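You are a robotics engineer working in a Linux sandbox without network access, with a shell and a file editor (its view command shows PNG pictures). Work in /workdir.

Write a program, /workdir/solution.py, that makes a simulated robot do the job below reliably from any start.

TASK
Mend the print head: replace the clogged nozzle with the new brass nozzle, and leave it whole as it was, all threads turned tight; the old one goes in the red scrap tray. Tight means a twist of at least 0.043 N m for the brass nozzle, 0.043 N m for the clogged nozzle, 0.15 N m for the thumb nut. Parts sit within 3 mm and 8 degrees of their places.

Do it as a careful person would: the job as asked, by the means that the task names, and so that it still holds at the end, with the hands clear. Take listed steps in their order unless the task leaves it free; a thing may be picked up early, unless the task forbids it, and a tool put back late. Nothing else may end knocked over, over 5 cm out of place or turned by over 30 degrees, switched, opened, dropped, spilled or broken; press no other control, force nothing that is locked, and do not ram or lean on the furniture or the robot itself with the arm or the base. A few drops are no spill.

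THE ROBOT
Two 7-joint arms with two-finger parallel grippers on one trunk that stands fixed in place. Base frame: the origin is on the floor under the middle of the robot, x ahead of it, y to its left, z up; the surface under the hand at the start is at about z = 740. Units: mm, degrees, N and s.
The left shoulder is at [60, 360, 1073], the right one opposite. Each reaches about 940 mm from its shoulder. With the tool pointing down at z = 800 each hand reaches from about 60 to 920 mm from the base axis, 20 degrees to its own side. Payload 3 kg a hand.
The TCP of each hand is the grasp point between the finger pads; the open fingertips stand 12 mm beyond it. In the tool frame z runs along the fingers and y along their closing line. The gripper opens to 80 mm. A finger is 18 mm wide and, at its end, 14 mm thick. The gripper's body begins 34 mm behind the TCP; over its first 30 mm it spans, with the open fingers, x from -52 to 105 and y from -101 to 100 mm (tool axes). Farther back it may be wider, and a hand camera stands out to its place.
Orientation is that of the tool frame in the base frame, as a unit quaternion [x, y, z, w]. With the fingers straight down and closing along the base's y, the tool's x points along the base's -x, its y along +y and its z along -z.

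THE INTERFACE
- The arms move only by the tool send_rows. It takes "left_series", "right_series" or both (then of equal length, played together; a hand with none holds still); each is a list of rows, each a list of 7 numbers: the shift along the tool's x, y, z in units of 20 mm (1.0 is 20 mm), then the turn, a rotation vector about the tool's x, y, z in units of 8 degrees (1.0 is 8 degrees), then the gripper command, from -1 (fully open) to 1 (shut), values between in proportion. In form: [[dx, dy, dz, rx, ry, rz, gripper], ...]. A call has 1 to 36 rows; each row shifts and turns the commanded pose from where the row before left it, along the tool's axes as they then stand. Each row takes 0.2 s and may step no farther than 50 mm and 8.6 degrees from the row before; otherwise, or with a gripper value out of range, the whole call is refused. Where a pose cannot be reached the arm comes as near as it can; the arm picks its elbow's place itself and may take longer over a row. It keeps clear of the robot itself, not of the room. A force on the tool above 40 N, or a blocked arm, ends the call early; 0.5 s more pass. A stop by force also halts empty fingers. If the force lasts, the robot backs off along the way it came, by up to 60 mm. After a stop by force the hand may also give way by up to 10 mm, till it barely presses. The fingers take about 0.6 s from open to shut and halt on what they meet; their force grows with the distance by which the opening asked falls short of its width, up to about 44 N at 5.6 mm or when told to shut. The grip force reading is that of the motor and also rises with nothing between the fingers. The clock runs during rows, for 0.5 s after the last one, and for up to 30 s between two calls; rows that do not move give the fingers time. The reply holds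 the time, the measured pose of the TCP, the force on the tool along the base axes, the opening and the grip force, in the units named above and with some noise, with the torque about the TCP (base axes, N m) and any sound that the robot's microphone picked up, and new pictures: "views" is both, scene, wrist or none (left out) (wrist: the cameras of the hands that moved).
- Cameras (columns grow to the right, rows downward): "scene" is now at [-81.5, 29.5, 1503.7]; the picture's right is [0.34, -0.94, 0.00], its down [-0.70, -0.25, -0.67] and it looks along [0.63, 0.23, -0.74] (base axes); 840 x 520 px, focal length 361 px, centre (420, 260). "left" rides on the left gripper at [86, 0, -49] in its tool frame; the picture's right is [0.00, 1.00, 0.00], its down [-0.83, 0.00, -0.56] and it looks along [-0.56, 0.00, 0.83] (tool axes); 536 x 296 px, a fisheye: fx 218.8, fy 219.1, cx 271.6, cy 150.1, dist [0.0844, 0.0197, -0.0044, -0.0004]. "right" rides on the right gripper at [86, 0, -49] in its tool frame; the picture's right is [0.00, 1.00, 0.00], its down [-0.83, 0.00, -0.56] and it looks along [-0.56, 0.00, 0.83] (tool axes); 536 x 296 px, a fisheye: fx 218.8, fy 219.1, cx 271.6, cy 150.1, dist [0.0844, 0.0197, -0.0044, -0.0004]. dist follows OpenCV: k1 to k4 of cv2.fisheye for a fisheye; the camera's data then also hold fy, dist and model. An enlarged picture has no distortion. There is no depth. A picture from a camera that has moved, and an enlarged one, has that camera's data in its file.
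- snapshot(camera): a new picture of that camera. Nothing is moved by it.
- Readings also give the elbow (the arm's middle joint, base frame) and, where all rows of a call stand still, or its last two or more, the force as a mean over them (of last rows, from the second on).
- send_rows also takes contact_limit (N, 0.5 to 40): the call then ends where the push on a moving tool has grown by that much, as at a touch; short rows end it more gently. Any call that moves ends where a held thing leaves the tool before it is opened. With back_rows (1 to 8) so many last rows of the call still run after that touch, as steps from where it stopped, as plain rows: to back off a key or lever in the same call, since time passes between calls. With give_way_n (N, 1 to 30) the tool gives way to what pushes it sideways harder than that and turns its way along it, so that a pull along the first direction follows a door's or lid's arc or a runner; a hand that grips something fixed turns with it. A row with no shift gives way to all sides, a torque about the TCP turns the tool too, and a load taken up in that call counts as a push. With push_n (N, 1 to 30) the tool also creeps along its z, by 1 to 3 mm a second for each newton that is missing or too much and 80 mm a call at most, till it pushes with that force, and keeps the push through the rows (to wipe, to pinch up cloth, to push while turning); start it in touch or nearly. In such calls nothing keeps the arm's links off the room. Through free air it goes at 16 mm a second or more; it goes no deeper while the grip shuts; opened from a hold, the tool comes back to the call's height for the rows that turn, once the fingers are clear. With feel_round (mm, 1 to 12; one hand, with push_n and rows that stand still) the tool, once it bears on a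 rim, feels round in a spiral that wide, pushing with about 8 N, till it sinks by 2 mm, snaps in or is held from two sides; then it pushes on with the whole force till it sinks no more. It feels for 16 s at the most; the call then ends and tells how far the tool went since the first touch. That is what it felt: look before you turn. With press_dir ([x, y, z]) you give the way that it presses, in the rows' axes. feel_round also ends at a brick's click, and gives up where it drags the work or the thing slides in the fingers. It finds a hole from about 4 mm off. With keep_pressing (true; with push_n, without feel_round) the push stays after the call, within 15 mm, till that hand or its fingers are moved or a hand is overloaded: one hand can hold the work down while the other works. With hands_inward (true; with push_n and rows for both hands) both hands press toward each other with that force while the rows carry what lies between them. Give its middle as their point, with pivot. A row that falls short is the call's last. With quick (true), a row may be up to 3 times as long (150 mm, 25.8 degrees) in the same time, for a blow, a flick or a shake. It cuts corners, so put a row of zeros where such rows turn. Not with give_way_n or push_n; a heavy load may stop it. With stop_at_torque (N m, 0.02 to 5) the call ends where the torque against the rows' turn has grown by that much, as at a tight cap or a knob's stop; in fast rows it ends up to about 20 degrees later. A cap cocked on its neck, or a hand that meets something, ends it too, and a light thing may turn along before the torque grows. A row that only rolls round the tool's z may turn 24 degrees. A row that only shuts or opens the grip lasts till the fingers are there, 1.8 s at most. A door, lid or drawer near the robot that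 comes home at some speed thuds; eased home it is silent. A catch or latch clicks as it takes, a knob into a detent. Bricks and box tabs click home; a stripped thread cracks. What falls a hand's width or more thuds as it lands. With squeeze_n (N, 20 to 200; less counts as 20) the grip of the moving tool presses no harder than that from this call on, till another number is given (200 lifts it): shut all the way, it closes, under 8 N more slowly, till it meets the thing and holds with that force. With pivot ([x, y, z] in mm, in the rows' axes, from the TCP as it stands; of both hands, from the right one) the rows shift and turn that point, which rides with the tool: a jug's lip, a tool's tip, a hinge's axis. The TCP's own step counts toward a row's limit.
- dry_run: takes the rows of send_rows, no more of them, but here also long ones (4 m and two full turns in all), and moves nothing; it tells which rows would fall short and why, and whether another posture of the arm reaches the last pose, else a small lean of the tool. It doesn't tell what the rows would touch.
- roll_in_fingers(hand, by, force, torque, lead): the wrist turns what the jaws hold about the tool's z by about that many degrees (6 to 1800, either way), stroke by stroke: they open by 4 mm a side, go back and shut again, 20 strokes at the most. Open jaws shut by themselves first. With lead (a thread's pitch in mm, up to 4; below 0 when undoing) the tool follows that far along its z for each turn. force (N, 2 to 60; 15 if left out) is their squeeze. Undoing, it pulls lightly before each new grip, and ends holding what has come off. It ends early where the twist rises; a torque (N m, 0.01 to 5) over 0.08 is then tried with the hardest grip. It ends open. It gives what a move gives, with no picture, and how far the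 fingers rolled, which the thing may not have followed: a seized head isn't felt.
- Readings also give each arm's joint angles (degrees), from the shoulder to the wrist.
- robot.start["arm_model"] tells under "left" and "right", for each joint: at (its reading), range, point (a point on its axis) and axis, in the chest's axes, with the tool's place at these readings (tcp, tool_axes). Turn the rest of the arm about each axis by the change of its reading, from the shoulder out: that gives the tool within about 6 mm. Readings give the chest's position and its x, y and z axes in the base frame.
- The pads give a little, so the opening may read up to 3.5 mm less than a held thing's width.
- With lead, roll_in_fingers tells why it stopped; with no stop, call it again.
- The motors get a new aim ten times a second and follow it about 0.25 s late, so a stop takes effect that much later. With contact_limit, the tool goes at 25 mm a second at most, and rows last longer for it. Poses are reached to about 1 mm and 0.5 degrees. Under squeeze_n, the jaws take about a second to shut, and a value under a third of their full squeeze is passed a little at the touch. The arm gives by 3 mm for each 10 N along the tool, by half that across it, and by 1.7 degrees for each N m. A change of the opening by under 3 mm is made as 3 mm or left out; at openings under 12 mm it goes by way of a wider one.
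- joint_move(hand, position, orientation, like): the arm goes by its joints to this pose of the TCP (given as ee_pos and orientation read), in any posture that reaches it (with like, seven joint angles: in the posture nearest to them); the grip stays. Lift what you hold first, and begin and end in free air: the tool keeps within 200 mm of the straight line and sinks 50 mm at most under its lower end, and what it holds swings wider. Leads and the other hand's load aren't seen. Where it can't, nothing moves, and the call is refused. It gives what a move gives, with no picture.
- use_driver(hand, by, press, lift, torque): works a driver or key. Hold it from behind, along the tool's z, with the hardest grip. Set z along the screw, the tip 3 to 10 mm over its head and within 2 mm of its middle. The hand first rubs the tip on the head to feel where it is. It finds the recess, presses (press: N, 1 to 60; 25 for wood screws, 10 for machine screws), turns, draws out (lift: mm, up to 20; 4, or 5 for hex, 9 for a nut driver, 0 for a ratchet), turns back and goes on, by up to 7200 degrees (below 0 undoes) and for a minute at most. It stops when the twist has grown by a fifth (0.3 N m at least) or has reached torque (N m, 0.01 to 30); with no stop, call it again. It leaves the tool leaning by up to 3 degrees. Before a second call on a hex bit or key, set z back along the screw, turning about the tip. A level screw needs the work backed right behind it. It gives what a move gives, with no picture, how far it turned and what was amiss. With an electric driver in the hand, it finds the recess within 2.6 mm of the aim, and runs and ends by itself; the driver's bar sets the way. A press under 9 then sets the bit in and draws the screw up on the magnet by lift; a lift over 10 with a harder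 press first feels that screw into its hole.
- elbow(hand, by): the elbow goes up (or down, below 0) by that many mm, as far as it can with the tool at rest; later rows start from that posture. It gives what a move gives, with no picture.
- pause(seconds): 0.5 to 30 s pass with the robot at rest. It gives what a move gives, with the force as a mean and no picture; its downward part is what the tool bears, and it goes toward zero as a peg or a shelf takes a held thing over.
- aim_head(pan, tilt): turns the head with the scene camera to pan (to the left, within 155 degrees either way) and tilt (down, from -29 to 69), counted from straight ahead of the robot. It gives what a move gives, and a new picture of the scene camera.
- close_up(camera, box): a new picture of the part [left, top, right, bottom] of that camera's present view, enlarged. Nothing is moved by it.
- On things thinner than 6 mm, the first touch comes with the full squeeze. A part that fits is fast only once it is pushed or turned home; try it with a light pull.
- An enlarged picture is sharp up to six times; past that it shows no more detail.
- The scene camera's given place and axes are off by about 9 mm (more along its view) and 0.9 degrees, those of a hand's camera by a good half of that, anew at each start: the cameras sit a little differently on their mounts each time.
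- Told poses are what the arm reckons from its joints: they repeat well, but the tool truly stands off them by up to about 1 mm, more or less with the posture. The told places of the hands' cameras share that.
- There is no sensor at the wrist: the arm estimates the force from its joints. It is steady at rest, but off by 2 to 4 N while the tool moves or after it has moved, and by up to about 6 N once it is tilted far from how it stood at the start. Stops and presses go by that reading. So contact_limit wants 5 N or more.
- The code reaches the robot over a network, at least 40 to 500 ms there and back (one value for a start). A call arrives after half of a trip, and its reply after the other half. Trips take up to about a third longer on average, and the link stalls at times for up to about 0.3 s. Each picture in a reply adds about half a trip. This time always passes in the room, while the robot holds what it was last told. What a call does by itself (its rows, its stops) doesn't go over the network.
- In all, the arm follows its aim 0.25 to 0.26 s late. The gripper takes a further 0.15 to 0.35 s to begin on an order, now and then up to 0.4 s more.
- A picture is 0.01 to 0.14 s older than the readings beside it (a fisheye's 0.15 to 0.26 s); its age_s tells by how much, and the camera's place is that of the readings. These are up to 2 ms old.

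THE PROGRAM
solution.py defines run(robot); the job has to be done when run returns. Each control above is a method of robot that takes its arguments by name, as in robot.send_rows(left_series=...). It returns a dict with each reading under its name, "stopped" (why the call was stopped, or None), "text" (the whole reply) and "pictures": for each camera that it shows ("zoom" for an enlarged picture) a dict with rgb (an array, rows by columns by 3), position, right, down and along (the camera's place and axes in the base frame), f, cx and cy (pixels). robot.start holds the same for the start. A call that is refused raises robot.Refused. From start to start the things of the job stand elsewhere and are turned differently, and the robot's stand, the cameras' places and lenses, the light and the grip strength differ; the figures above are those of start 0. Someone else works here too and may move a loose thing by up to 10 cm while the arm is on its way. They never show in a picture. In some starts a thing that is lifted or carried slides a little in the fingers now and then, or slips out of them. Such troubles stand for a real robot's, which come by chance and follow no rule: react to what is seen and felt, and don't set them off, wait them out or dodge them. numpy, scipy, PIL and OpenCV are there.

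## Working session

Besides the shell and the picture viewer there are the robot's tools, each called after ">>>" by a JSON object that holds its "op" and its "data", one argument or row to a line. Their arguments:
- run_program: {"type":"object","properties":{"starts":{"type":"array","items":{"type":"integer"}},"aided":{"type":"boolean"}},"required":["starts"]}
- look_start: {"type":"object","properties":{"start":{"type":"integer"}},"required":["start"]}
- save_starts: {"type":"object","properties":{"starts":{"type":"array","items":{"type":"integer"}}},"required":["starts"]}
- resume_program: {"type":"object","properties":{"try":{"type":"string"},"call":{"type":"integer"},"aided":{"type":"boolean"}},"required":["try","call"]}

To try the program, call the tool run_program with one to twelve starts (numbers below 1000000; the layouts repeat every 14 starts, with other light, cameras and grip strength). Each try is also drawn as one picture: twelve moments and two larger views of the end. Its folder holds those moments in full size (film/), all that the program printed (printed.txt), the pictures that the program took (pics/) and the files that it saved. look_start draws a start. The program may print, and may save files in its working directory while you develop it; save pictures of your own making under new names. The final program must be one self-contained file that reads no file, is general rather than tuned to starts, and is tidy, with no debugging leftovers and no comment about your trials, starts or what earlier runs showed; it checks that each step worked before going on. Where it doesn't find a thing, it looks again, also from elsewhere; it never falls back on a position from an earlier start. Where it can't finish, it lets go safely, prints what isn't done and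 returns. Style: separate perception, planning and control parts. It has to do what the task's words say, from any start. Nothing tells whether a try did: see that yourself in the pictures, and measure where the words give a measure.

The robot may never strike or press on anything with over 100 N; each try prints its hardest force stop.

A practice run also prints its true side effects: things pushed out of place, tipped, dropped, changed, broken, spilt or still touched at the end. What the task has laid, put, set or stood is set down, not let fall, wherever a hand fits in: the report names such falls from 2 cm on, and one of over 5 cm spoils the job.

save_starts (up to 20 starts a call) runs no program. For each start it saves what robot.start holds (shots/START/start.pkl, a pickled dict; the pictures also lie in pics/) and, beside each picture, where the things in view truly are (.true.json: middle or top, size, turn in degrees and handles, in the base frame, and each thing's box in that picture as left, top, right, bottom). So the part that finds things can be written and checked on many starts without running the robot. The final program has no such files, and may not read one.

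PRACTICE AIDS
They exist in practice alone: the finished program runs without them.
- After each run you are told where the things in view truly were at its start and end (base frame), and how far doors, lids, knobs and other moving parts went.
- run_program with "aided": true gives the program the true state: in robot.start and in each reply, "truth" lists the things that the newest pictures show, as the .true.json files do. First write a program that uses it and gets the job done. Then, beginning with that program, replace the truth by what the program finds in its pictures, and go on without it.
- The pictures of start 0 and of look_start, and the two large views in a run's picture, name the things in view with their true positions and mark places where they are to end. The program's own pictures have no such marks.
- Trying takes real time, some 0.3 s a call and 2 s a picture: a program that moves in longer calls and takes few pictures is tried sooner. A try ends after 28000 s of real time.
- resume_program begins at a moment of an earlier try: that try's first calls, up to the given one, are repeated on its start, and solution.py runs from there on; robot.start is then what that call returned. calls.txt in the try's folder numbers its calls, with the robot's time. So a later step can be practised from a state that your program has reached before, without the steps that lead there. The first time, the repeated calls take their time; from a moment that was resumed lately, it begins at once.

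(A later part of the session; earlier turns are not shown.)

>>> {"op": "run_program", "data": {
  "starts": [0,1,2,3,4,5,7,8,9,10,11,12],
  "aided": true
}}

```text
start 0: the program ran to its end; ended at 49 s after 33 calls; force stops 0; side effects: none; picture: runs/013_start0/film.png
truly, at the start (base frame, mm): fan duct middle [680.0, 103.0, 846.0], turned -90.0 degrees; brass nozzle middle [575.0, 117.0, 746.0], turned -143.0 degrees; silicone sock middle [680.0, 100.0, 840.0], turned -90.0 degrees; thumb nut middle [680.0, 148.0, 852.0], turned -90.0 degrees; red scrap tray top [669.0, 293.0, 744.0], turned -59.0 degrees; red scrap tray middle [669.0, 293.0, 751.0], turned -59.0 degrees
truly, at the end (base frame, mm): fan duct middle [680.0, 103.0, 846.0], turned -90.0 degrees; brass nozzle middle [575.0, 117.0, 746.0], turned -143.0 degrees; silicone sock middle [680.0, 100.0, 840.0], turned -90.0 degrees; thumb nut middle [680.0, 148.0, 852.0], turned -90.0 degrees; red scrap tray top [669.0, 293.0, 744.0], turned -59.0 degrees; red scrap tray middle [669.0, 293.0, 751.0], turned -59.0 degrees; leaflet middle [874.0, 108.0, 873.0], turned -90.0 degrees
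go [ 330.  330. 1100.] -> [ 330.2  329.8 1100.1] err [ 0.2 -0.2  0.1] [ 0.11 -0.34  0.  ] F [1.4, -1.1, -1.7] w 80.0 j7 4.8 t 3.5 
go [ 330. -330. 1100.] -> [ 329.8 -330.4 1099.7] err [-0.2 -0.4 -0.3] [ 0.   -0.11  0.  ] F [2.0, 3.1, 0.5] w 80.0 j7 8.1 t 6.0 
jm [ 620.  100. 1025.] -> [ 619.7  100.3 1025.1] [-0.23  0.   -0.11] q [ 20.  14.   5. 107.  -1.  59.  26.] [17.5, 14.4, 8.1, 106.7, -2.6, 59.2, 26.7] dt 8.9 None w 80.0
grip 20 20.6 0.1 [ 619.9  100.6 1024.9] [-0.4, -1.1, -0.8] 15.5
grip 80 80.0 0.1 [ 619.9  100.6 1024.9] [-0.4, -1.1, -0.9] 17.5
jm [680. 100. 910.] -> [680.2  99.7 909.7] [ 0.08  0.08 -0.08] q [ 18.  32.   5.  98.  -3.  50. -65.] [17.0, 32.0, 6.6, 97.7, -4.6, 50.7, -64.3] dt 3.1 None w 80.0
jm [680. 100. 910.] -> [679.9  99.5 909.6] [ 0.11 -0.11 -0.23] q [20. 32.  3. 98. -2. 50. 24.] [21.0, 31.7, 2.0, 98.1, -1.4, 50.1, 23.8] dt 3.5 None w 80.0
jm [680. 100. 910.] -> [679.8 100.5 910. ] [ 0.16 -0.   -0.16] q [ 21.  32.   2.  98.  -1.  50. 113.] [23.1, 31.6, -0.5, 98.2, 0.3, 50.1, 112.6] dt 3.6 None w 80.0
jm [680. 100. 910.] -> [680.1 100.1 910.3] [-0.   -0.11 -0.  ] q [  17.   32.    7.   98.   -5.   50. -154.] [15.3, 32.0, 8.6, 97.9, -5.9, 50.7, -153.7] dt 7.6 None w 80.0
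jm [575. 117. 900.] -> [574.5 117.  900.3] [ 0.23  0.23 -0.11] q [ 20.  17.   5. 123.  -2.  40.  27.] [21.7, 17.3, 3.5, 123.0, -1.3, 39.8, 26.1] dt 5.7 None w 80.0
jm [575. 117. 900.] -> [575.2 117.2 899.6] [ 0.16 -0.01 -0.02] q [ 19.  17.   6. 123.  -3.  40. -73.] [17.5, 17.6, 7.8, 122.9, -3.6, 39.8, -72.3] dt 4.1 None w 80.0
jm [669. 293. 900.] -> [668.8 293.1 900. ] [ 0.23  0.11 -0.23] q [  6.  23.   0. 113.  -0.  43.   6.] [6.1, 23.4, 0.2, 113.3, 0.2, 43.4, 6.3] dt 3.7 None w 80.0

start 1: the program ran to its end; ended at 43 s after 31 calls; force stops 0; side effects: none; picture: runs/013_start1/film.png
truly, at the start (base frame, mm): fan duct middle [680.0, 53.0, 846.0], turned -90.0 degrees; brass nozzle middle [580.0, -33.0, 746.0], turned -104.0 degrees; thumb nut middle [680.0, 98.0, 852.0], turned -90.0 degrees; red scrap tray top [746.0, 204.0, 744.0], turned 170.0 degrees; red scrap tray middle [746.0, 204.0, 751.0], turned 170.0 degrees
truly, at the end (base frame, mm): fan duct middle [680.0, 53.0, 846.0], turned -90.0 degrees; brass nozzle middle [580.0, -33.0, 746.0], turned -104.0 degrees; silicone sock middle [680.0, 50.0, 840.0], turned -90.0 degrees; thumb nut middle [680.0, 98.0, 852.0], turned -90.0 degrees; red scrap tray top [746.0, 204.0, 744.0], turned 170.0 degrees; red scrap tray middle [746.0, 204.0, 751.0], turned 170.0 degrees; leaflet middle [1035.0, 92.0, 873.0], turned -84.0 degrees
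go [ 330.  330. 1100.] -> [ 330.2  330.  1099.9] err [ 0.2  0.  -0.1] [ 0.23 -0.34  0.  ] F [0.6, -0.9, -0.6] w 80.0 j7 6.3 t 3.9 
go [ 330. -330. 1100.] -> [ 330.  -330.6 1098.7] err [ 0.  -0.6 -1.3] [-0.11 -0.23  0.  ] F [-0.5, 1.0, 0.2] w 80.0 j7 9.3 t 5.9 
jm [ 620.   50. 1025.] -> [ 620.5   49.9 1024.6] [-0.11  0.23  0.  ] q [ 24.  18.   6. 101.  -2.  61.  30.] [23.9, 18.4, 5.7, 100.8, -2.1, 61.1, 30.3] dt 8.0 None w 80.0
grip 20 20.0 0.1 [ 620.2   50.1 1024.8] [-1.2, -0.5, 0.5] 15.0
grip 80 80.0 0.0 [ 620.2   50.1 1024.8] [-1.1, -0.5, 0.3] 17.0
jm [680.  50. 910.] -> [679.9  50.1 910.2] [0.16 0.   0.08] q [ 22.  35.   6.  92.  -4.  53. -61.] [20.9, 35.4, 6.8, 91.9, -4.9, 53.1, -60.7] dt 3.1 None w 80.0
jm [680.  50. 910.] -> [680.3  49.7 909.8] [-0.11  0.11  0.11] q [23. 35.  4. 92. -3. 53. 28.] [23.6, 35.4, 3.5, 91.8, -2.6, 53.0, 28.0] dt 3.5 None w 80.0
unreachable [680.  50. 910.] 90.0
jm [680.  50. 910.] -> [679.8  49.7 909.8] [ 0.23 -0.   -0.11] q [  20.   35.    7.   92.   -5.   53. -150.] [18.6, 35.6, 9.6, 91.9, -7.2, 53.1, -149.1] dt 5.6 None w 80.0
jm [580. -33. 900.] -> [580.3 -33.  900.3] [-0.11  0.11  0.34] q [ 32.  29.   6. 104.  -4.  47.  40.] [32.1, 29.5, 5.4, 103.4, -3.7, 47.4, 39.1] dt 5.8 None w 80.0
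jm [580. -33. 900.] -> [580.4 -33.3 900.5] [0.01 0.16 0.3 ] q [ 30.  30.   8. 104.  -5.  47. -59.] [28.2, 29.7, 9.8, 103.4, -6.9, 47.6, -58.8] dt 4.3 None w 80.0
jm [746. 204. 900.] -> [745.9 204.1 899.7] [ 0.23  0.23 -0.23] q [12. 38.  1. 89. -1. 53. 13.] [11.9, 38.0, 1.1, 88.9, -0.5, 53.3, 13.3] dt 3.6 None w 80.0

start 2: the program ran to its end; ended at 46 s after 33 calls; force stops 0; side effects: none; picture: runs/013_start2/film.png
truly, at the start (base frame, mm): fan duct middle [680.0, 103.0, 846.0], turned -90.0 degrees; brass nozzle middle [772.0, 28.0, 746.0], turned 20.0 degrees; thumb nut middle [680.0, 148.0, 852.0], turned -90.0 degrees; red scrap tray top [587.0, 240.0, 744.0], turned -88.0 degrees; red scrap tray middle [587.0, 240.0, 751.0], turned -88.0 degrees
truly, at the end (base frame, mm): fan duct middle [680.0, 103.0, 846.0], turned -90.0 degrees; brass nozzle middle [772.0, 28.0, 746.0], turned 20.0 degrees; silicone sock middle [680.0, 100.0, 840.0], turned -90.0 degrees; thumb nut middle [680.0, 148.0, 852.0], turned -90.0 degrees; red scrap tray top [587.0, 240.0, 744.0], turned -88.0 degrees; red scrap tray middle [587.0, 240.0, 751.0], turned -88.0 degrees; leaflet middle [941.0, 133.0, 873.0], turned -93.0 degrees
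go [ 330.  330. 1100.] -> [ 330.3  329.5 1099.7] err [ 0.3 -0.5 -0.3] [ 0.   -0.23  0.  ] F [0.3, 0.1, -0.9] w 80.0 j7 3.3 t 3.9 
go [ 330. -330. 1100.] -> [ 329.3 -329.5 1099.3] err [-0.7  0.5 -0.7] [-0.11 -0.11  0.  ] F [0.7, -0.6, -1.1] w 80.0 j7 10.0 t 6.4 
jm [ 620.  100. 1025.] -> [ 619.8   99.8 1025.4] [ 0.   -0.11  0.11] q [ 20.  14.   5. 107.  -1.  59.  26.] [17.3, 14.3, 8.2, 106.8, -2.4, 58.9, 26.4] dt 8.0 None w 80.0
grip 20 20.3 0.0 [ 619.8  100.  1025.2] [-0.9, -0.9, -0.2] 14.3
grip 80 80.0 0.1 [ 619.8  100.  1025.2] [-1.0, -1.0, -0.2] 16.1
jm [680. 100. 910.] -> [679.9 100.3 909.6] [ 0.08 -0.24  0.16] q [ 18.  32.   5.  98.  -3.  50. -65.] [17.7, 31.8, 5.7, 98.0, -3.6, 50.4, -65.2] dt 3.1 None w 80.0
jm [680. 100. 910.] -> [679.5  99.8 909.7] [-0.11  0.    0.  ] q [20. 32.  3. 98. -2. 50. 24.] [20.8, 31.7, 2.3, 98.1, -1.7, 50.3, 23.8] dt 3.3 None w 80.0
jm [680. 100. 910.] -> [679.8 100.  910. ] [-0.08 -0.24  0.16] q [ 21.  32.   2.  98.  -1.  50. 113.] [22.2, 31.7, 0.6, 97.9, -0.6, 50.6, 113.0] dt 3.3 None w 80.0
jm [680. 100. 910.] -> [679.9 100.1 909.9] [ 0.11  0.23 -0.34] q [  17.   32.    7.   98.   -5.   50. -154.] [14.8, 31.9, 9.2, 98.1, -6.6, 50.3, -152.9] dt 7.5 None w 80.0
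jm [757.86  34.59 900.  ] -> [757.9  34.7 900.2] [0.   0.11 0.11] q [24. 52.  2. 64. -2. 64. 26.] [23.9, 52.4, 1.7, 63.4, -1.5, 64.3, 25.5] dt 5.3 None w 80.0
jm [757.86  34.59 900.  ] -> [758.3  35.2 900.2] [ 0.1   0.24 -0.1 ] q [ 22.  52.   4.  64.  -4.  64. -73.] [21.4, 52.7, 5.8, 63.2, -5.3, 64.5, -72.6] dt 3.8 None w 80.0
jm [587. 240. 900.] -> [587.  240.8 900. ] [ 0.11 -0.23  0.  ] q [ 10.  13.   2. 129.  -1.  37.  13.] [10.2, 13.3, 2.5, 129.3, -0.8, 37.2, 13.3] dt 3.5 None w 80.0

start 3: the program ran to its end; ended at 54 s after 34 calls; force stops 0; side effects: none; picture: runs/013_start3/film.png
truly, at the start (base frame, mm): fan duct middle [730.0, 3.0, 846.0], turned -90.0 degrees; brass nozzle middle [693.0, -147.0, 746.0], turned -84.0 degrees; silicone sock middle [730.0, 0.0, 840.0], turned -90.0 degrees; thumb nut middle [730.0, 48.0, 852.0], turned -90.0 degrees; red scrap tray top [751.0, 150.0, 744.0], turned -161.0 degrees; red scrap tray middle [751.0, 150.0, 751.0], turned -161.0 degrees
truly, at the end (base frame, mm): fan duct middle [730.0, 3.0, 846.0], turned -90.0 degrees; brass nozzle middle [693.0, -147.0, 746.0], turned -84.0 degrees; silicone sock middle [730.0, 0.0, 840.0], turned -90.0 degrees; thumb nut middle [730.0, 48.0, 852.0], turned -90.0 degrees; red scrap tray top [751.0, 150.0, 744.0], turned -161.0 degrees; red scrap tray middle [751.0, 150.0, 751.0], turned -161.0 degrees; leaflet middle [1034.0, 100.0, 873.0], turned -82.0 degrees
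go [ 330.  330. 1100.] -> [ 330.   330.1 1100. ] err [0.  0.1 0. ] [ 0.11 -0.23  0.  ] F [-0.7, 0.8, 1.1] w 80.0 j7 6.9 t 4.8 
go [ 330. -330. 1100.] -> [ 329.6 -329.9 1099. ] err [-0.4  0.1 -1. ] [ 0.   -0.23  0.  ] F [-0.4, 0.6, 0.4] w 80.0 j7 6.5 t 7.4 
jm [ 670.    0. 1025.] -> [ 670.2   -0.2 1025. ] [-0.11  0.11  0.11] q [27. 31.  5. 81. -3. 68. 32.] [26.6, 31.3, 5.2, 81.0, -2.9, 68.1, 32.0] dt 9.5 None w 80.0
grip 20 20.0 0.0 [ 670.2   -0.  1025.1] [0.5, -2.1, 2.2] 17.9
grip 80 79.6 0.0 [ 670.2   -0.  1025.1] [0.4, -2.2, 2.2] 19.8
jm [730.   0. 910.] -> [729.8   0.3 909.6] [-0.    0.16  0.08] q [ 25.  49.   5.  68.  -4.  63. -60.] [24.8, 49.3, 5.3, 67.8, -4.6, 63.2, -59.8] dt 3.1 None w 79.6
jm [730.   0. 910.] -> [730.4   0.  910.1] [0. 0. 0.] q [26. 49.  3. 68. -3. 63. 29.] [27.3, 49.2, 1.5, 67.8, -1.2, 63.0, 28.8] dt 3.6 None w 79.6
unreachable [730.   0. 910.] 90.0
jm [730.   0. 910.] -> [730.    0.1 910.5] [ 0.23 -0.11 -0.11] q [  24.   49.    6.   68.   -5.   63. -149.] [23.1, 49.6, 8.0, 67.4, -6.9, 63.7, -148.6] dt 5.8 None w 79.6
jm [ 330.  330. 1100.] -> [ 329.8  330.  1100.7] [ 0.   -0.11 -0.11] q [  3. -54.   3. 159.   3.  75.   4.] [2.6, -54.6, 3.1, 159.0, 2.6, 75.4, 3.8] dt 5.0 None w 79.6
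jm [ 693. -147.  900.] -> [ 692.8 -146.8  900.1] [ 0.    0.   -0.23] q [16. 32.  3. 99. -2. 49. 20.] [15.0, 31.9, 4.0, 99.5, -2.8, 48.8, 20.1] dt 33.5 None w 80.0
jm [ 693. -147.  900.] -> [ 693.  -146.8  899.9] [-0.09  0.07 -0.14] q [ 15.  32.   5.  99.  -3.  49. -79.] [13.1, 32.1, 6.2, 99.3, -4.5, 49.0, -78.8] dt 4.6 None w 80.0
jm [ 330. -330. 1100.] -> [ 330.1 -330.5 1100.2] [ 0.   -0.11 -0.11] q [  3. -54.   3. 159.   3.  75.   4.] [2.7, -54.4, 2.9, 159.0, 2.5, 75.3, 3.7] dt 4.5 None w 80.0
jm [751. 150. 900.] -> [751.2 149.5 899.1] [-0.23  0.23  0.  ] q [16. 41.  2. 83. -1. 56. 18.] [15.2, 41.6, 2.2, 82.6, -1.9, 56.0, 18.0] dt 16.5 None w 79.6

start 4: the program ran to its end; ended at 55 s after 33 calls; force stops 0; side effects: none; picture: runs/013_start4/film.png
truly, at the start (base frame, mm): fan duct middle [730.0, 53.0, 846.0], turned -90.0 degrees; brass nozzle middle [798.0, -153.0, 746.0], turned -140.0 degrees; thumb nut middle [730.0, 98.0, 852.0], turned -90.0 degrees; red scrap tray top [851.0, -51.0, 744.0], turned -12.0 degrees
truly, at the end (base frame, mm): fan duct middle [730.0, 53.0, 846.0], turned -90.0 degrees; brass nozzle middle [798.0, -153.0, 746.0], turned -140.0 degrees; silicone sock middle [730.0, 50.0, 840.0], turned -90.0 degrees; thumb nut middle [730.0, 98.0, 852.0], turned -90.0 degrees; red scrap tray top [851.0, -51.0, 744.0], turned -12.0 degrees; red scrap tray middle [851.0, -51.0, 751.0], turned -12.0 degrees; leaflet middle [1071.0, 30.0, 873.0], turned -94.0 degrees
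go [ 330.  330. 1100.] -> [ 330.2  329.7 1099. ] err [ 0.2 -0.3 -1. ] [ 0.23 -0.23  0.11] F [1.4, -0.5, -0.5] w 80.0 j7 6.6 t 4.4 
go [ 330. -330. 1100.] -> [ 329.7 -329.7 1099.7] err [-0.3  0.3 -0.3] [-0.11 -0.23  0.  ] F [-0.2, 0.9, 0.4] w 80.0 j7 6.8 t 6.2 
jm [ 670.   50. 1025.] -> [ 670.3   49.5 1025. ] [-0.11  0.    0.23] q [23. 26.  5. 89. -2. 65. 28.] [21.3, 26.4, 6.9, 88.7, -3.5, 65.1, 28.8] dt 9.3 None w 80.0
grip 20 19.8 0.0 [ 670.1   50.  1025.2] [-0.9, 0.2, -1.5] 18.3
grip 80 80.0 0.0 [ 670.2   50.  1025.3] [-0.9, 0.2, -1.5] 20.7
jm [730.  50. 910.] -> [729.8  49.6 910.1] [-0.16 -0.    0.16] q [ 21.  44.   5.  77.  -4.  59. -63.] [20.1, 44.0, 6.5, 77.3, -5.4, 59.0, -62.6] dt 3.3 None w 80.0
jm [730.  50. 910.] -> [730.3  50.4 910.4] [-0.11 -0.23 -0.11] q [23. 44.  3. 77. -2. 59. 26.] [23.2, 43.8, 2.2, 77.3, -2.0, 58.8, 25.9] dt 3.7 None w 80.0
jm [730.  50. 910.] -> [730.4  49.9 910. ] [-0.   -0.16 -0.16] q [ 24.  44.   1.  77.  -1.  59. 115.] [25.2, 44.0, -0.5, 76.9, 0.3, 59.1, 114.8] dt 3.9 None w 80.0
jm [730.  50. 910.] -> [729.7  50.  909.9] [ 0.11  0.23 -0.23] q [  20.   44.    6.   77.   -5.   59. -153.] [18.6, 44.1, 8.7, 77.3, -7.2, 59.1, -151.3] dt 8.0 None w 80.0
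jm [ 330.  330. 1100.] -> [ 329.8  330.3 1100.1] [ 0.11 -0.23 -0.23] q [  3. -54.   3. 159.   3.  75.   4.] [2.6, -54.7, 3.0, 159.1, 2.6, 75.3, 3.9] dt 5.2 None w 80.0
jm [ 798. -153.  900.] -> [ 797.9 -152.4  900.3] [0.23 0.23 0.11] q [15. 51.  1. 65. -1. 63. 16.] [14.0, 51.6, 2.8, 65.0, -2.6, 63.7, 17.0] dt 42.8 None w 80.0
jm [ 798. -153.  900.] -> [ 797.9 -153.   900.4] [-0.16 -0.01  0.02] q [ 14.  51.   3.  65.  -3.  63. -83.] [13.2, 51.5, 3.9, 65.1, -3.4, 63.7, -82.9] dt 5.1 None w 80.0
no red scrap tray

start 5: the program ran to its end; ended at 46 s after 31 calls; force stops 0; side effects: none; picture: runs/013_start5/film.png
truly, at the start (base frame, mm): fan duct middle [780.0, 53.0, 846.0], turned -90.0 degrees; brass nozzle middle [659.0, 108.0, 746.0], turned -82.0 degrees; thumb nut middle [780.0, 98.0, 852.0], turned -90.0 degrees; red scrap tray top [765.0, 280.0, 744.0], turned -105.0 degrees; leaflet middle [1018.0, -30.0, 873.0], turned -74.0 degrees
truly, at the end (base frame, mm): fan duct middle [780.0, 53.0, 846.0], turned -90.0 degrees; brass nozzle middle [659.0, 108.0, 746.0], turned -82.0 degrees; silicone sock middle [780.0, 50.0, 840.0], turned -90.0 degrees; thumb nut middle [780.0, 98.0, 852.0], turned -90.0 degrees; red scrap tray top [765.0, 280.0, 744.0], turned -105.0 degrees; red scrap tray middle [765.0, 280.0, 751.0], turned -105.0 degrees; leaflet middle [1018.0, -30.0, 873.0], turned -74.0 degrees
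go [ 330.  330. 1100.] -> [ 330.4  330.2 1099.8] err [ 0.4  0.2 -0.2] [ 0.   -0.23 -0.11] F [0.5, 0.6, 0.2] w 80.1 j7 4.5 t 3.5 
go [ 330. -330. 1100.] -> [ 330.3 -329.4 1100.2] err [0.3 0.6 0.2] [ 0.    0.11 -0.11] F [-1.2, -2.3, -1.7] w 80.1 j7 9.0 t 6.9 
jm [ 720.   50. 1025.] -> [ 720.    49.6 1024.5] [-0.11 -0.11  0.11] q [23. 36.  3. 74. -2. 71. 26.] [22.3, 35.8, 4.1, 73.8, -2.7, 70.5, 26.4] dt 9.7 None w 80.1
grip 20 20.1 0.0 [ 719.9   49.8 1024.8] [0.5, -0.7, -0.8] 16.2
grip 80 80.1 0.1 [ 719.9   49.8 1024.8] [0.4, -0.8, -0.7] 18.1
jm [780.  50. 910.] -> [780.1  50.  909.7] [0.16 0.   0.16] q [ 21.  56.   3.  55.  -3.  69. -66.] [20.9, 56.5, 4.4, 54.8, -3.9, 69.1, -65.5] dt 3.1 None w 80.1
jm [780.  50. 910.] -> [780.1  49.9 909.8] [0.11 0.   0.11] q [22. 56.  2. 55. -2. 69. 24.] [22.2, 56.1, 2.0, 55.5, -1.6, 68.4, 23.9] dt 3.4 None w 80.1
jm [780.  50. 910.] -> [780.1  49.8 909.9] [ 0.  0. -0.] q [ 23.  56.   0.  55.  -0.  69. 113.] [24.1, 56.2, -1.4, 55.3, 1.2, 68.6, 112.9] dt 3.3 None w 80.1
jm [780.  50. 910.] -> [780.2  50.4 909.6] [-0.11  0.23 -0.11] q [  21.   56.    5.   55.   -4.   69. -155.] [18.8, 56.2, 8.0, 55.8, -7.1, 68.3, -154.0] dt 7.6 None w 80.1
jm [659. 108. 900.] -> [659.  108.2 900.4] [-0.11 -0.11  0.  ] q [ 20.  29.   3. 104.  -2.  47.  24.] [20.3, 28.9, 2.7, 104.2, -2.0, 46.8, 24.1] dt 5.5 None w 80.1
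jm [659. 108. 900.] -> [658.7 108.  899.4] [ 0.01  0.16 -0.02] q [ 18.  29.   5. 104.  -4.  47. -75.] [17.4, 29.1, 6.0, 104.2, -4.2, 46.9, -74.4] dt 4.0 None w 80.1
no red scrap tray

start 7: the program ran to its end; ended at 63 s after 34 calls; force stops 0; side effects: none; picture: runs/013_start7/film.png
truly, at the start (base frame, mm): fan duct middle [680.0, 3.0, 846.0], turned -90.0 degrees; brass nozzle middle [652.0, -234.0, 746.0], turned 96.0 degrees; thumb nut middle [680.0, 48.0, 852.0], turned -90.0 degrees; red scrap tray top [704.0, 260.0, 744.0], turned -89.0 degrees; red scrap tray middle [704.0, 260.0, 751.0], turned -89.0 degrees
truly, at the end (base frame, mm): fan duct middle [680.0, 3.0, 846.0], turned -90.0 degrees; brass nozzle middle [652.0, -234.0, 746.0], turned 96.0 degrees; silicone sock middle [680.0, 0.0, 840.0], turned -90.0 degrees; thumb nut middle [680.0, 48.0, 852.0], turned -90.0 degrees; red scrap tray top [704.0, 260.0, 744.0], turned -89.0 degrees; red scrap tray middle [704.0, 260.0, 751.0], turned -89.0 degrees; leaflet middle [900.0, -25.0, 873.0], turned -89.0 degrees
go [ 330.  330. 1100.] -> [ 330.   330.  1100.5] err [0.  0.  0.5] [ 0.23 -0.23  0.  ] F [2.7, -0.1, 0.3] w 79.9 j7 4.9 t 4.4 
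go [ 330. -330. 1100.] -> [ 330.3 -329.6 1099.1] err [ 0.3  0.4 -0.9] [ 0.   -0.11 -0.11] F [1.0, 1.6, -2.0] w 79.9 j7 6.5 t 6.7 
jm [ 620.    0. 1025.] -> [ 620.3   -0.4 1025. ] [-0.23  0.34  0.23] q [28. 23.  6. 94. -3. 63. 34.] [27.0, 23.1, 6.7, 93.8, -3.0, 63.6, 34.4] dt 10.6 None w 79.9
grip 20 19.4 0.1 [ 620.3    0.  1025.5] [1.5, 2.0, 0.4] 21.0
grip 80 79.9 0.1 [ 620.3    0.  1025.5] [1.4, 2.0, 0.5] 23.9
jm [680.   0. 910.] -> [680.3  -0.3 909.5] [ 0.16 -0.16 -0.16] q [ 26.  40.   6.  85.  -4.  56. -57.] [24.6, 39.9, 7.0, 84.4, -5.1, 56.0, -57.0] dt 3.5 None w 79.9
jm [680.   0. 910.] -> [679.8   0.5 909.7] [ 0.   -0.11  0.11] q [27. 40.  4. 85. -3. 56. 32.] [27.0, 39.5, 4.0, 84.8, -3.0, 55.7, 31.7] dt 4.3 None w 79.9
unreachable [680.   0. 910.] 90.0
jm [680.   0. 910.] -> [679.9  -0.3 909.9] [-0.23  0.11 -0.  ] q [  24.   40.    8.   85.   -6.   56. -147.] [21.8, 40.0, 10.7, 84.7, -8.1, 55.9, -145.5] dt 6.5 None w 79.9
jm [ 330.  330. 1100.] -> [ 330.1  330.3 1100.5] [-0.11 -0.11  0.  ] q [  3. -54.   3. 159.   3.  75.   4.] [2.6, -54.5, 3.0, 159.0, 2.5, 75.4, 3.7] dt 5.7 None w 79.9
jm [ 652. -234.  900.] -> [ 651.9 -234.   900.3] [0.23 0.11 0.  ] q [ 10.  22.   2. 115.  -1.  43.  13.] [8.5, 22.4, 3.7, 115.0, -2.4, 42.8, 13.6] dt 40.7 None w 79.9
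jm [ 652. -234.  900.] -> [ 652.  -234.   900.3] [-0.25  0.06  0.02] q [  9.  22.   3. 115.  -2.  43. -87.] [6.9, 22.5, 5.3, 114.8, -3.1, 43.0, -85.8] dt 5.8 None w 79.9
jm [ 330. -330. 1100.] -> [ 329.8 -330.3 1100.3] [ 0.11  0.   -0.11] q [  3. -54.   3. 159.   3.  75.   4.] [2.6, -54.4, 3.1, 158.9, 2.5, 75.5, 3.7] dt 5.3 None w 79.9
jm [704. 260. 900.] -> [704.1 259.8 899.6] [0.23 0.11 0.11] q [  8.  29.   1. 104.  -1.  47.   9.] [8.0, 29.3, 0.8, 103.6, -0.1, 47.0, 8.7] dt 18.3 None w 79.9

start 8: the program ran to its end; ended at 49 s after 34 calls; force stops 0; side effects: none; picture: runs/013_start8/film.png
truly, at the start (base frame, mm): fan duct middle [680.0, 53.0, 846.0], turned -90.0 degrees; brass nozzle middle [597.0, -73.0, 746.0], turned 51.0 degrees; silicone sock middle [680.0, 50.0, 840.0], turned -90.0 degrees; thumb nut middle [680.0, 98.0, 852.0], turned -90.0 degrees; red scrap tray top [717.0, 167.0, 744.0], turned 159.0 degrees; red scrap tray middle [717.0, 167.0, 751.0], turned 159.0 degrees
truly, at the end (base frame, mm): fan duct middle [680.0, 53.0, 846.0], turned -90.0 degrees; brass nozzle middle [597.0, -73.0, 746.0], turned 51.0 degrees; silicone sock middle [680.0, 50.0, 840.0], turned -90.0 degrees; thumb nut middle [680.0, 98.0, 852.0], turned -90.0 degrees; red scrap tray top [717.0, 167.0, 744.0], turned 159.0 degrees; red scrap tray middle [717.0, 167.0, 751.0], turned 159.0 degrees; leaflet middle [979.0, 118.0, 873.0], turned -99.0 degrees
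go [ 330.  330. 1100.] -> [ 329.7  330.1 1099.9] err [-0.3  0.1 -0.1] [ 0.   -0.23  0.  ] F [-0.2, -0.9, -2.1] w 80.0 j7 5.2 t 4.3 
go [ 330. -330. 1100.] -> [ 330.2 -329.8 1099.5] err [ 0.2  0.2 -0.5] [-0.11 -0.23  0.11] F [1.9, 0.7, 1.2] w 80.0 j7 7.9 t 6.6 
jm [ 620.   50. 1025.] -> [ 620.4   50.  1024.8] [-0.11  0.11  0.  ] q [ 24.  18.   6. 101.  -2.  61.  30.] [23.4, 18.4, 6.2, 100.9, -2.2, 61.0, 30.4] dt 8.2 None w 80.0
grip 20 19.7 0.1 [ 620.2   50.1 1025.1] [-3.3, -0.7, -1.5] 15.2
grip 80 79.8 0.0 [ 620.2   50.1 1025.1] [-3.4, -0.8, -1.5] 17.1
jm [680.  50. 910.] -> [679.8  50.2 909.6] [ 0.08 -0.08 -0.08] q [ 22.  35.   6.  92.  -4.  53. -61.] [20.9, 35.3, 6.7, 92.1, -4.7, 52.8, -60.7] dt 3.2 None w 79.8
jm [680.  50. 910.] -> [679.9  50.  909.6] [ 0.   -0.11 -0.23] q [23. 35.  4. 92. -3. 53. 28.] [23.4, 35.2, 3.8, 92.1, -2.9, 52.7, 28.4] dt 3.5 None w 79.8
unreachable [680.  50. 910.] 90.0
jm [680.  50. 910.] -> [680.2  50.5 909.8] [-0.    0.    0.11] q [  20.   35.    7.   92.   -5.   53. -150.] [18.6, 35.6, 9.5, 91.9, -6.9, 53.1, -149.6] dt 5.6 None w 79.8
jm [ 330.  330. 1100.] -> [ 330.3  330.  1099.8] [ 0.34 -0.23  0.  ] q [  3. -54.   3. 159.   3.  75.   4.] [2.6, -54.5, 3.0, 159.1, 2.7, 75.2, 3.6] dt 4.9 None w 79.8
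jm [597. -73. 900.] -> [597.1 -72.7 900.2] [-0.11  0.23 -0.11] q [ 23.  23.   5. 114.  -3.  43.  30.] [21.6, 23.1, 6.8, 114.0, -3.6, 43.3, 30.4] dt 30.8 None w 80.0
jm [597. -73. 900.] -> [596.5 -72.8 900. ] [-0.16 -0.01 -0.23] q [ 22.  23.   7. 114.  -4.  43. -69.] [20.0, 23.1, 8.5, 114.1, -4.7, 43.2, -68.9] dt 4.3 None w 80.0
jm [ 330. -330. 1100.] -> [ 330.1 -330.3 1099.8] [ 0.   -0.11  0.11] q [  3. -54.   3. 159.   3.  75.   4.] [2.6, -54.5, 3.1, 159.1, 2.6, 75.3, 3.7] dt 3.7 None w 80.0
jm [717. 167. 900.] -> [717.2 167.1 900.2] [-0.11 -0.11  0.  ] q [15. 35.  2. 95. -1. 51. 17.] [14.4, 34.6, 2.4, 94.8, -1.8, 50.6, 17.5] dt 14.6 None w 79.8

start 9: the program ran to its end; ended at 52 s after 33 calls; force stops 0; side effects: none; picture: runs/013_start9/film.png
truly, at the start (base frame, mm): fan duct middle [730.0, 53.0, 846.0], turned -90.0 degrees; brass nozzle middle [780.0, 12.0, 746.0], turned -47.0 degrees; thumb nut middle [730.0, 98.0, 852.0], turned -90.0 degrees; red scrap tray top [695.0, 276.0, 744.0], turned -83.0 degrees; red scrap tray middle [695.0, 276.0, 751.0], turned -83.0 degrees
truly, at the end (base frame, mm): fan duct middle [730.0, 53.0, 846.0], turned -90.0 degrees; silicone sock middle [730.0, 50.0, 840.0], turned -90.0 degrees; thumb nut middle [730.0, 98.0, 852.0], turned -90.0 degrees; red scrap tray top [695.0, 276.0, 744.0], turned -83.0 degrees; red scrap tray middle [695.0, 276.0, 751.0], turned -83.0 degrees; leaflet middle [1041.0, 64.0, 873.0], turned -93.0 degrees
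go [ 330.  330. 1100.] -> [ 330.4  330.  1099.4] err [ 0.4  0.  -0.6] [ 0.   -0.23  0.  ] F [0.3, -0.1, -0.3] w 80.0 j7 4.9 t 4.4 
go [ 330. -330. 1100.] -> [ 330.2 -330.1 1099.2] err [ 0.2 -0.1 -0.8] [-0.11  0.    0.  ] F [0.2, 0.5, 1.6] w 80.0 j7 6.8 t 7.0 
jm [ 670.   50. 1025.] -> [ 670.    49.9 1025. ] [-0.11  0.23  0.11] q [23. 26.  5. 89. -2. 65. 28.] [23.0, 26.4, 4.8, 88.6, -2.3, 65.3, 28.2] dt 9.2 None w 80.0
grip 20 19.6 0.1 [ 670.   50. 1025.] [-0.7, 0.9, -0.3] 17.2
grip 80 80.0 0.1 [ 670.   50. 1025.] [-0.7, 1.0, -0.4] 19.3
jm [730.  50. 910.] -> [730.4  50.3 909.9] [-0.    0.16  0.  ] q [ 21.  44.   5.  77.  -4.  59. -63.] [20.6, 44.1, 5.9, 76.9, -5.0, 59.3, -62.6] dt 3.2 None w 80.0
jm [730.  50. 910.] -> [729.5  49.9 909.8] [0. 0. 0.] q [23. 44.  3. 77. -2. 59. 26.] [23.6, 43.8, 1.7, 77.2, -1.3, 59.0, 25.6] dt 3.6 None w 80.0
jm [730.  50. 910.] -> [729.7  50.1 910.1] [-0.   -0.16 -0.08] q [ 24.  44.   1.  77.  -1.  59. 115.] [26.0, 43.8, -1.6, 77.1, 1.2, 59.1, 114.4] dt 3.7 None w 80.0
jm [730.  50. 910.] -> [729.9  49.9 910.3] [0.11 0.23 0.23] q [  20.   44.    6.   77.   -5.   59. -153.] [18.5, 44.1, 8.8, 77.1, -7.3, 59.2, -151.7] dt 7.7 None w 80.0
jm [753.27  24.92 900.  ] -> [753.   24.7 899.9] [0.11 0.11 0.  ] q [24. 52.  3. 64. -2. 64. 27.] [25.1, 52.4, 1.1, 63.5, -0.8, 64.2, 26.1] dt 5.9 None w 80.0
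jm [753.27  24.92 900.  ] -> [752.9  25.1 899.6] [0.1  0.24 0.14] q [ 23.  52.   4.  64.  -4.  64. -73.] [22.7, 52.5, 5.1, 63.5, -4.7, 64.3, -72.3] dt 4.3 None w 80.0
jm [695. 276. 900.] -> [694.6 275.9 899.8] [ 0.23 -0.11  0.  ] q [  7.  28.   1. 107.  -0.  46.   8.] [7.0, 27.5, 0.5, 106.7, -0.1, 45.6, 7.6] dt 3.8 None w 80.0

start 10: the program ran to its end; ended at 60 s after 33 calls; force stops 0; side effects: none; picture: runs/013_start10/film.png
truly, at the start (base frame, mm): fan duct middle [780.0, 103.0, 846.0], turned -90.0 degrees; brass nozzle middle [708.0, 26.0, 746.0], turned -45.0 degrees; thumb nut middle [780.0, 148.0, 852.0], turned -90.0 degrees; red scrap tray top [703.0, 294.0, 744.0], turned -81.0 degrees; red scrap tray middle [703.0, 294.0, 751.0], turned -81.0 degrees
truly, at the end (base frame, mm): fan duct middle [780.0, 103.0, 846.0], turned -90.0 degrees; brass nozzle middle [708.0, 26.0, 746.0], turned -45.0 degrees; silicone sock middle [780.0, 100.0, 840.0], turned -90.0 degrees; thumb nut middle [780.0, 148.0, 852.0], turned -90.0 degrees; red scrap tray top [703.0, 294.0, 744.0], turned -81.0 degrees; red scrap tray middle [703.0, 294.0, 751.0], turned -81.0 degrees; leaflet middle [1055.0, 42.0, 873.0], turned -75.0 degrees
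go [ 330.  330. 1100.] -> [ 330.4  329.8 1099.1] err [ 0.4 -0.2 -0.9] [ 0.11 -0.23 -0.11] F [0.2, -1.1, -0.6] w 80.1 j7 4.5 t 4.3 
go [ 330. -330. 1100.] -> [ 330.  -329.9 1099.9] err [ 0.   0.1 -0.1] [-0.11 -0.11  0.  ] F [-2.0, 0.1, 1.2] w 80.1 j7 7.2 t 7.0 
jm [ 720.  100. 1025.] -> [ 719.9   99.8 1025.1] [-0.23 -0.11  0.34] q [19. 31.  3. 81. -2. 68. 22.] [18.9, 31.3, 3.4, 80.9, -2.1, 67.9, 22.4] dt 10.8 None w 80.1
grip 20 19.8 0.1 [ 719.8  100.  1025. ] [0.1, 0.1, -0.4] 20.7
grip 80 79.8 0.1 [ 719.8  100.  1025. ] [0.1, 0.0, -0.5] 23.6
jm [780. 100. 910.] -> [780.4 100.3 910.2] [-0.08  0.08 -0.16] q [ 18.  50.   3.  66.  -3.  64. -69.] [16.6, 50.5, 5.1, 65.6, -4.6, 64.1, -68.1] dt 3.4 None w 79.8
jm [780. 100. 910.] -> [780.   99.7 909.9] [ 0.   -0.11 -0.23] q [19. 50.  2. 66. -2. 64. 21.] [18.8, 50.5, 1.7, 65.5, -1.5, 64.0, 20.7] dt 4.1 None w 79.8
jm [780. 100. 910.] -> [779.8 100.2 910.4] [-0.08 -0.08 -0.  ] q [ 20.  50.   0.  66.  -0.  64. 110.] [20.4, 50.3, -0.8, 65.6, 0.6, 64.1, 109.6] dt 4.2 None w 79.8
jm [780. 100. 910.] -> [780.   99.5 910. ] [ 0.    0.11 -0.  ] q [  17.   50.    5.   66.   -4.   64. -158.] [14.6, 50.7, 8.4, 65.5, -7.3, 64.2, -156.9] dt 8.3 None w 79.8
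jm [708.  26. 900.] -> [708.   25.7 899.7] [-0.11  0.    0.34] q [25. 43.  3. 81. -3. 57. 29.] [24.7, 42.8, 3.4, 80.6, -2.9, 56.7, 28.6] dt 6.4 None w 79.8
jm [708.  26. 900.] -> [708.2  25.6 900.1] [ 0.16 -0.01  0.14] q [ 23.  43.   5.  81.  -4.  57. -70.] [23.2, 42.9, 5.4, 80.4, -4.4, 56.9, -70.5] dt 5.0 None w 79.8
jm [703. 294. 900.] -> [703.2 294.  899.7] [ 0.23 -0.11  0.11] q [  6.  28.   0. 105.  -0.  46.   6.] [5.9, 28.5, -0.1, 105.1, 0.4, 46.4, 5.4] dt 4.6 None w 79.8

start 11: the program ran to its end; ended at 40 s after 29 calls; force stops 0; side effects: none; picture: runs/013_start11/film.png
truly, at the start (base frame, mm): fan duct middle [549.0, 412.0, 846.0], turned -45.0 degrees; brass nozzle middle [526.0, 311.0, 746.0], turned -77.0 degrees; thumb nut middle [518.0, 444.0, 852.0], turned -45.0 degrees; red scrap tray top [717.0, 367.0, 744.0], turned 0.0 degrees
truly, at the end (base frame, mm): fan duct middle [549.0, 412.0, 846.0], turned -45.0 degrees; brass nozzle middle [526.0, 311.0, 746.0], turned -77.0 degrees; silicone sock middle [552.0, 410.0, 840.0], turned -45.0 degrees; thumb nut middle [518.0, 444.0, 852.0], turned -45.0 degrees; red scrap tray top [717.0, 367.0, 744.0], turned 0.0 degrees; red scrap tray middle [717.0, 367.0, 751.0], turned 0.0 degrees
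go [ 330.  330. 1100.] -> [ 329.8  330.  1099.5] err [-0.2  0.  -0.5] [-0.23  0.   -0.11] F [-0.3, 1.1, -0.2] w 79.9 j7 -2.0 t 3.7 
go [ 330. -330. 1100.] -> [ 329.2 -330.6 1099.7] err [-0.8 -0.6 -0.3] [-0.34 -0.11  0.  ] F [-1.2, 0.2, -1.6] w 79.9 j7 18.4 t 6.5 
jm [ 508.69  367.45 1025.  ] -> [ 509.1  366.8 1025. ] [-0.15  0.06 -0.03] q [ -2. -14.   1. 141.   0.  53.  44.] [-2.5, -13.5, 1.6, 140.8, 0.4, 52.9, 43.9] dt 8.3 None w 79.9
grip 20 19.8 0.0 [ 508.7  367.  1025.2] [-1.6, 1.0, 0.9] 15.1
grip 80 79.9 0.0 [ 508.7  367.  1025.2] [-1.6, 1.1, 0.8] 17.1
jm [551.12 409.88 910.  ] -> [551.5 410.2 909.7] [ 0.36 -0.03  0.18] q [ -4.   6.  -1. 138.   0.  36. -51.] [-1.5, 5.9, -4.2, 138.1, 1.1, 36.2, -51.7] dt 3.3 None w 79.9
jm [551.12 409.88 910.  ] -> [551.2 409.8 909.7] [-0.12 -0.3  -0.03] q [ -4.   6.  -2. 138.   0.  36.  39.] [-4.6, 5.7, -1.1, 138.4, -0.2, 35.7, 39.5] dt 3.5 None w 79.9
unreachable [551.12 409.88 910.  ] 135.0
jm [551.12 409.88 910.  ] -> [550.8 409.9 909.8] [-0.04  0.11 -0.13] q [  -5.    6.   -1.  138.    0.   36. -141.] [-6.7, 5.6, 1.0, 138.5, -0.3, 35.9, -140.5] dt 5.7 None w 79.9
jm [526. 311. 900.] -> [526.1 310.8 900.1] [-0.21 -0.09 -0.03] q [  5.   3.   1. 143.  -0.  33.  51.] [8.2, 3.5, -2.1, 143.3, -0.1, 33.3, 51.2] dt 6.0 None w 79.9
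jm [526. 311. 900.] -> [526.  310.6 900.1] [0.15 0.05 0.03] q [  4.   3.   2. 143.  -0.  33. -49.] [4.0, 3.5, 2.0, 143.3, -0.1, 33.4, -49.0] dt 4.2 None w 79.9
no red scrap tray

start 12: the program ran to its end; ended at 54 s after 35 calls; force stops 0; side effects: none; picture: runs/013_start12/film.png
truly, at the start (base frame, mm): fan duct middle [730.0, -47.0, 846.0], turned -90.0 degrees; brass nozzle middle [819.0, 24.0, 746.0], turned -93.0 degrees; thumb nut middle [730.0, -2.0, 852.0], turned -90.0 degrees; red scrap tray top [692.0, 146.0, 744.0], turned -67.0 degrees; red scrap tray middle [692.0, 146.0, 751.0], turned -67.0 degrees
truly, at the end (base frame, mm): fan duct middle [730.0, -47.0, 846.0], turned -90.0 degrees; brass nozzle middle [819.0, 24.0, 746.0], turned -93.0 degrees; silicone sock middle [730.0, -50.0, 840.0], turned -90.0 degrees; thumb nut middle [730.0, -2.0, 852.0], turned -90.0 degrees; clogged nozzle middle [730.0, -50.0, 839.0], turned -90.0 degrees; red scrap tray top [692.0, 146.0, 744.0], turned -67.0 degrees; red scrap tray middle [692.0, 146.0, 751.0], turned -67.0 degrees; leaflet middle [1058.0, 38.0, 873.0], turned -97.0 degrees
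go [ 330.  330. 1100.] -> [ 329.7  330.1 1098.5] err [-0.3  0.1 -1.5] [ 0.23 -0.23  0.  ] F [-0.9, -0.3, -2.9] w 80.0 j7 9.4 t 4.4 
go [ 330. -330. 1100.] -> [ 331.  -329.4 1100.7] err [1.  0.6 0.7] [0. 0. 0.] F [-1.1, 1.6, 0.9] w 80.0 j7 8.5 t 7.2 
jm [ 670.  -50. 1025.] -> [ 669.8  -50.3 1025.2] [0.34 0.   0.11] q [23. 26.  5. 89. -2. 65. 28.] [22.2, 26.3, 5.8, 88.9, -3.1, 65.1, 28.8] dt 7.6 None w 80.0
grip 20 20.4 0.1 [ 669.7  -50.6 1025.3] [-0.6, 1.9, 0.7] 18.4
grip 80 80.0 0.1 [ 669.7  -50.6 1025.3] [-0.5, 2.0, 0.6] 20.4
jm [730. -50. 910.] -> [730.3 -50.8 910. ] [ 0.24  0.08 -0.16] q [ 24.  44.   1.  77.  -0.  59. 115.] [25.9, 44.0, -1.6, 76.9, 1.4, 59.3, 114.0] dt 3.1 None w 80.0
jm [730. -50. 910.] -> [729.8 -50.6 910.1] [ 0.11  0.11 -0.11] q [23. 44.  3. 77. -2. 59. 26.] [22.8, 43.9, 2.8, 77.1, -2.3, 59.2, 25.9] dt 3.8 None w 80.0
jm [730. -50. 910.] -> [730.1 -50.5 910. ] [-0.   -0.16 -0.  ] q [ 21.  44.   5.  77.  -4.  59. -63.] [19.8, 44.0, 6.7, 77.3, -5.2, 58.9, -62.7] dt 3.7 None w 80.0
jm [730. -50. 910.] -> [729.7 -50.3 910.2] [ 0.    0.23 -0.11] q [  20.   44.    6.   77.   -5.   59. -153.] [18.5, 44.1, 8.7, 77.3, -7.1, 59.0, -151.7] dt 3.7 None w 80.0
jm [747.07 -12.39 900.  ] -> [746.8 -12.7 899.8] [0.   0.11 0.23] q [25. 52.  3. 63. -2. 64. 28.] [25.4, 52.3, 2.4, 63.7, -2.0, 64.1, 27.9] dt 5.8 None w 80.0
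jm [747.07 -12.39 900.  ] -> [747.1 -13.1 899.9] [-0.01  0.16  0.02] q [ 24.  52.   4.  63.  -4.  64. -71.] [23.0, 52.5, 6.2, 63.6, -5.6, 64.3, -70.8] dt 4.4 None w 80.0
jm [ 330. -330. 1100.] -> [ 329.4 -330.3 1099.7] [ 0.   -0.23  0.11] q [  3. -54.   3. 159.   3.  75.   4.] [2.0, -54.7, 3.6, 159.2, 3.0, 75.3, 3.5] dt 5.0 None w 80.0
jm [692. 146. 900.] -> [691.6 145.7 899.8] [-0.23  0.    0.  ] q [ 16.  32.   3. 100.  -2.  49.  20.] [15.8, 31.7, 3.4, 99.6, -2.6, 48.8, 20.4] dt 49.0 None w 80.0
```

```bash
cd /workdir; ls -ld --time-style=full-iso runs/*; grep -lE 'REFUSED|unreach|^no ' runs/*/printed.txt; grep -hE 'REFUSED|unreach|^no ' runs/01[3-9]*/printed.txt runs/02*/printed.txt
```

```text
drwxr-xr-x 4 agent agent 4096 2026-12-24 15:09:05.426339924 +0000 runs/002_start6
drwxr-xr-x 4 agent agent 4096 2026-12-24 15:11:25.234346607 +0000 runs/003_start6
drwxr-xr-x 4 agent agent 4096 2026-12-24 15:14:35.190355688 +0000 runs/004_start6
drwxr-xr-x 4 agent agent 4096 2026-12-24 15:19:32.114369883 +0000 runs/005_start6
drwxr-xr-x 4 agent agent 4096 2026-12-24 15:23:14.022380492 +0000 runs/006_start6
drwxr-xr-x 4 agent agent 4096 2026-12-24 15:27:50.614393715 +0000 runs/007_start6
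drwxr-xr-x 4 agent agent 4096 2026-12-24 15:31:04.026402961 +0000 runs/008_start9
drwxr-xr-x 4 agent agent 4096 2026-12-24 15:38:34.722424507 +0000 runs/009_start6
drwxr-xr-x 4 agent agent 4096 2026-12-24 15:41:18.070432316 +0000 runs/010_start6
drwxr-xr-x 4 agent agent 4096 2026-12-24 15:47:36.574450411 +0000 runs/011_start6
drwxr-xr-x 4 agent agent 4096 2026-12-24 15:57:48.294479655 +0000 runs/012_start6
drwxr-xr-x 4 agent agent 4096 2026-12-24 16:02:44.762493828 +0000 runs/013_start0
drwxr-xr-x 4 agent agent 4096 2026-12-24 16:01:37.762490625 +0000 runs/013_start1
drwxr-xr-x 4 agent agent 4096 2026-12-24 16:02:54.462494292 +0000 runs/013_start10
drwxr-xr-x 4 agent agent 4096 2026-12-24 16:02:12.350492279 +0000 runs/013_start11
drwxr-xr-x 4 agent agent 4096 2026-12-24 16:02:54.038494272 +0000 runs/013_start12
drwxr-xr-x 4 agent agent 4096 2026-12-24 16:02:20.694492678 +0000 runs/013_start2
drwxr-xr-x 4 agent agent 4096 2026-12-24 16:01:50.938491255 +0000 runs/013_start3
drwxr-xr-x 4 agent agent 4096 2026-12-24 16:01:49.014491163 +0000 runs/013_start4
drwxr-xr-x 4 agent agent 4096 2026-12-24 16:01:41.650490811 +0000 runs/013_start5
drwxr-xr-x 4 agent agent 4096 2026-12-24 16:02:28.370493044 +0000 runs/013_start7
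drwxr-xr-x 4 agent agent 4096 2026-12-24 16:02:49.314494046 +0000 runs/013_start8
drwxr-xr-x 4 agent agent 4096 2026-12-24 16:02:24.466492858 +0000 runs/013_start9
runs/010_start6/printed.txt
runs/013_start1/printed.txt
runs/013_start11/printed.txt
runs/013_start3/printed.txt
runs/013_start4/printed.txt
runs/013_start5/printed.txt
runs/013_start7/printed.txt
runs/013_start8/printed.txt
unreachable [680.  50. 910.] 90.0
unreachable [551.12 409.88 910.  ] 135.0
no red scrap tray
unreachable [730.   0. 910.] 90.0
no red scrap tray
no red scrap tray
unreachable [680.   0. 910.] 90.0
unreachable [680.  50. 910.] 90.0grep: runs/02*/printed.txt: No such file or directory
```

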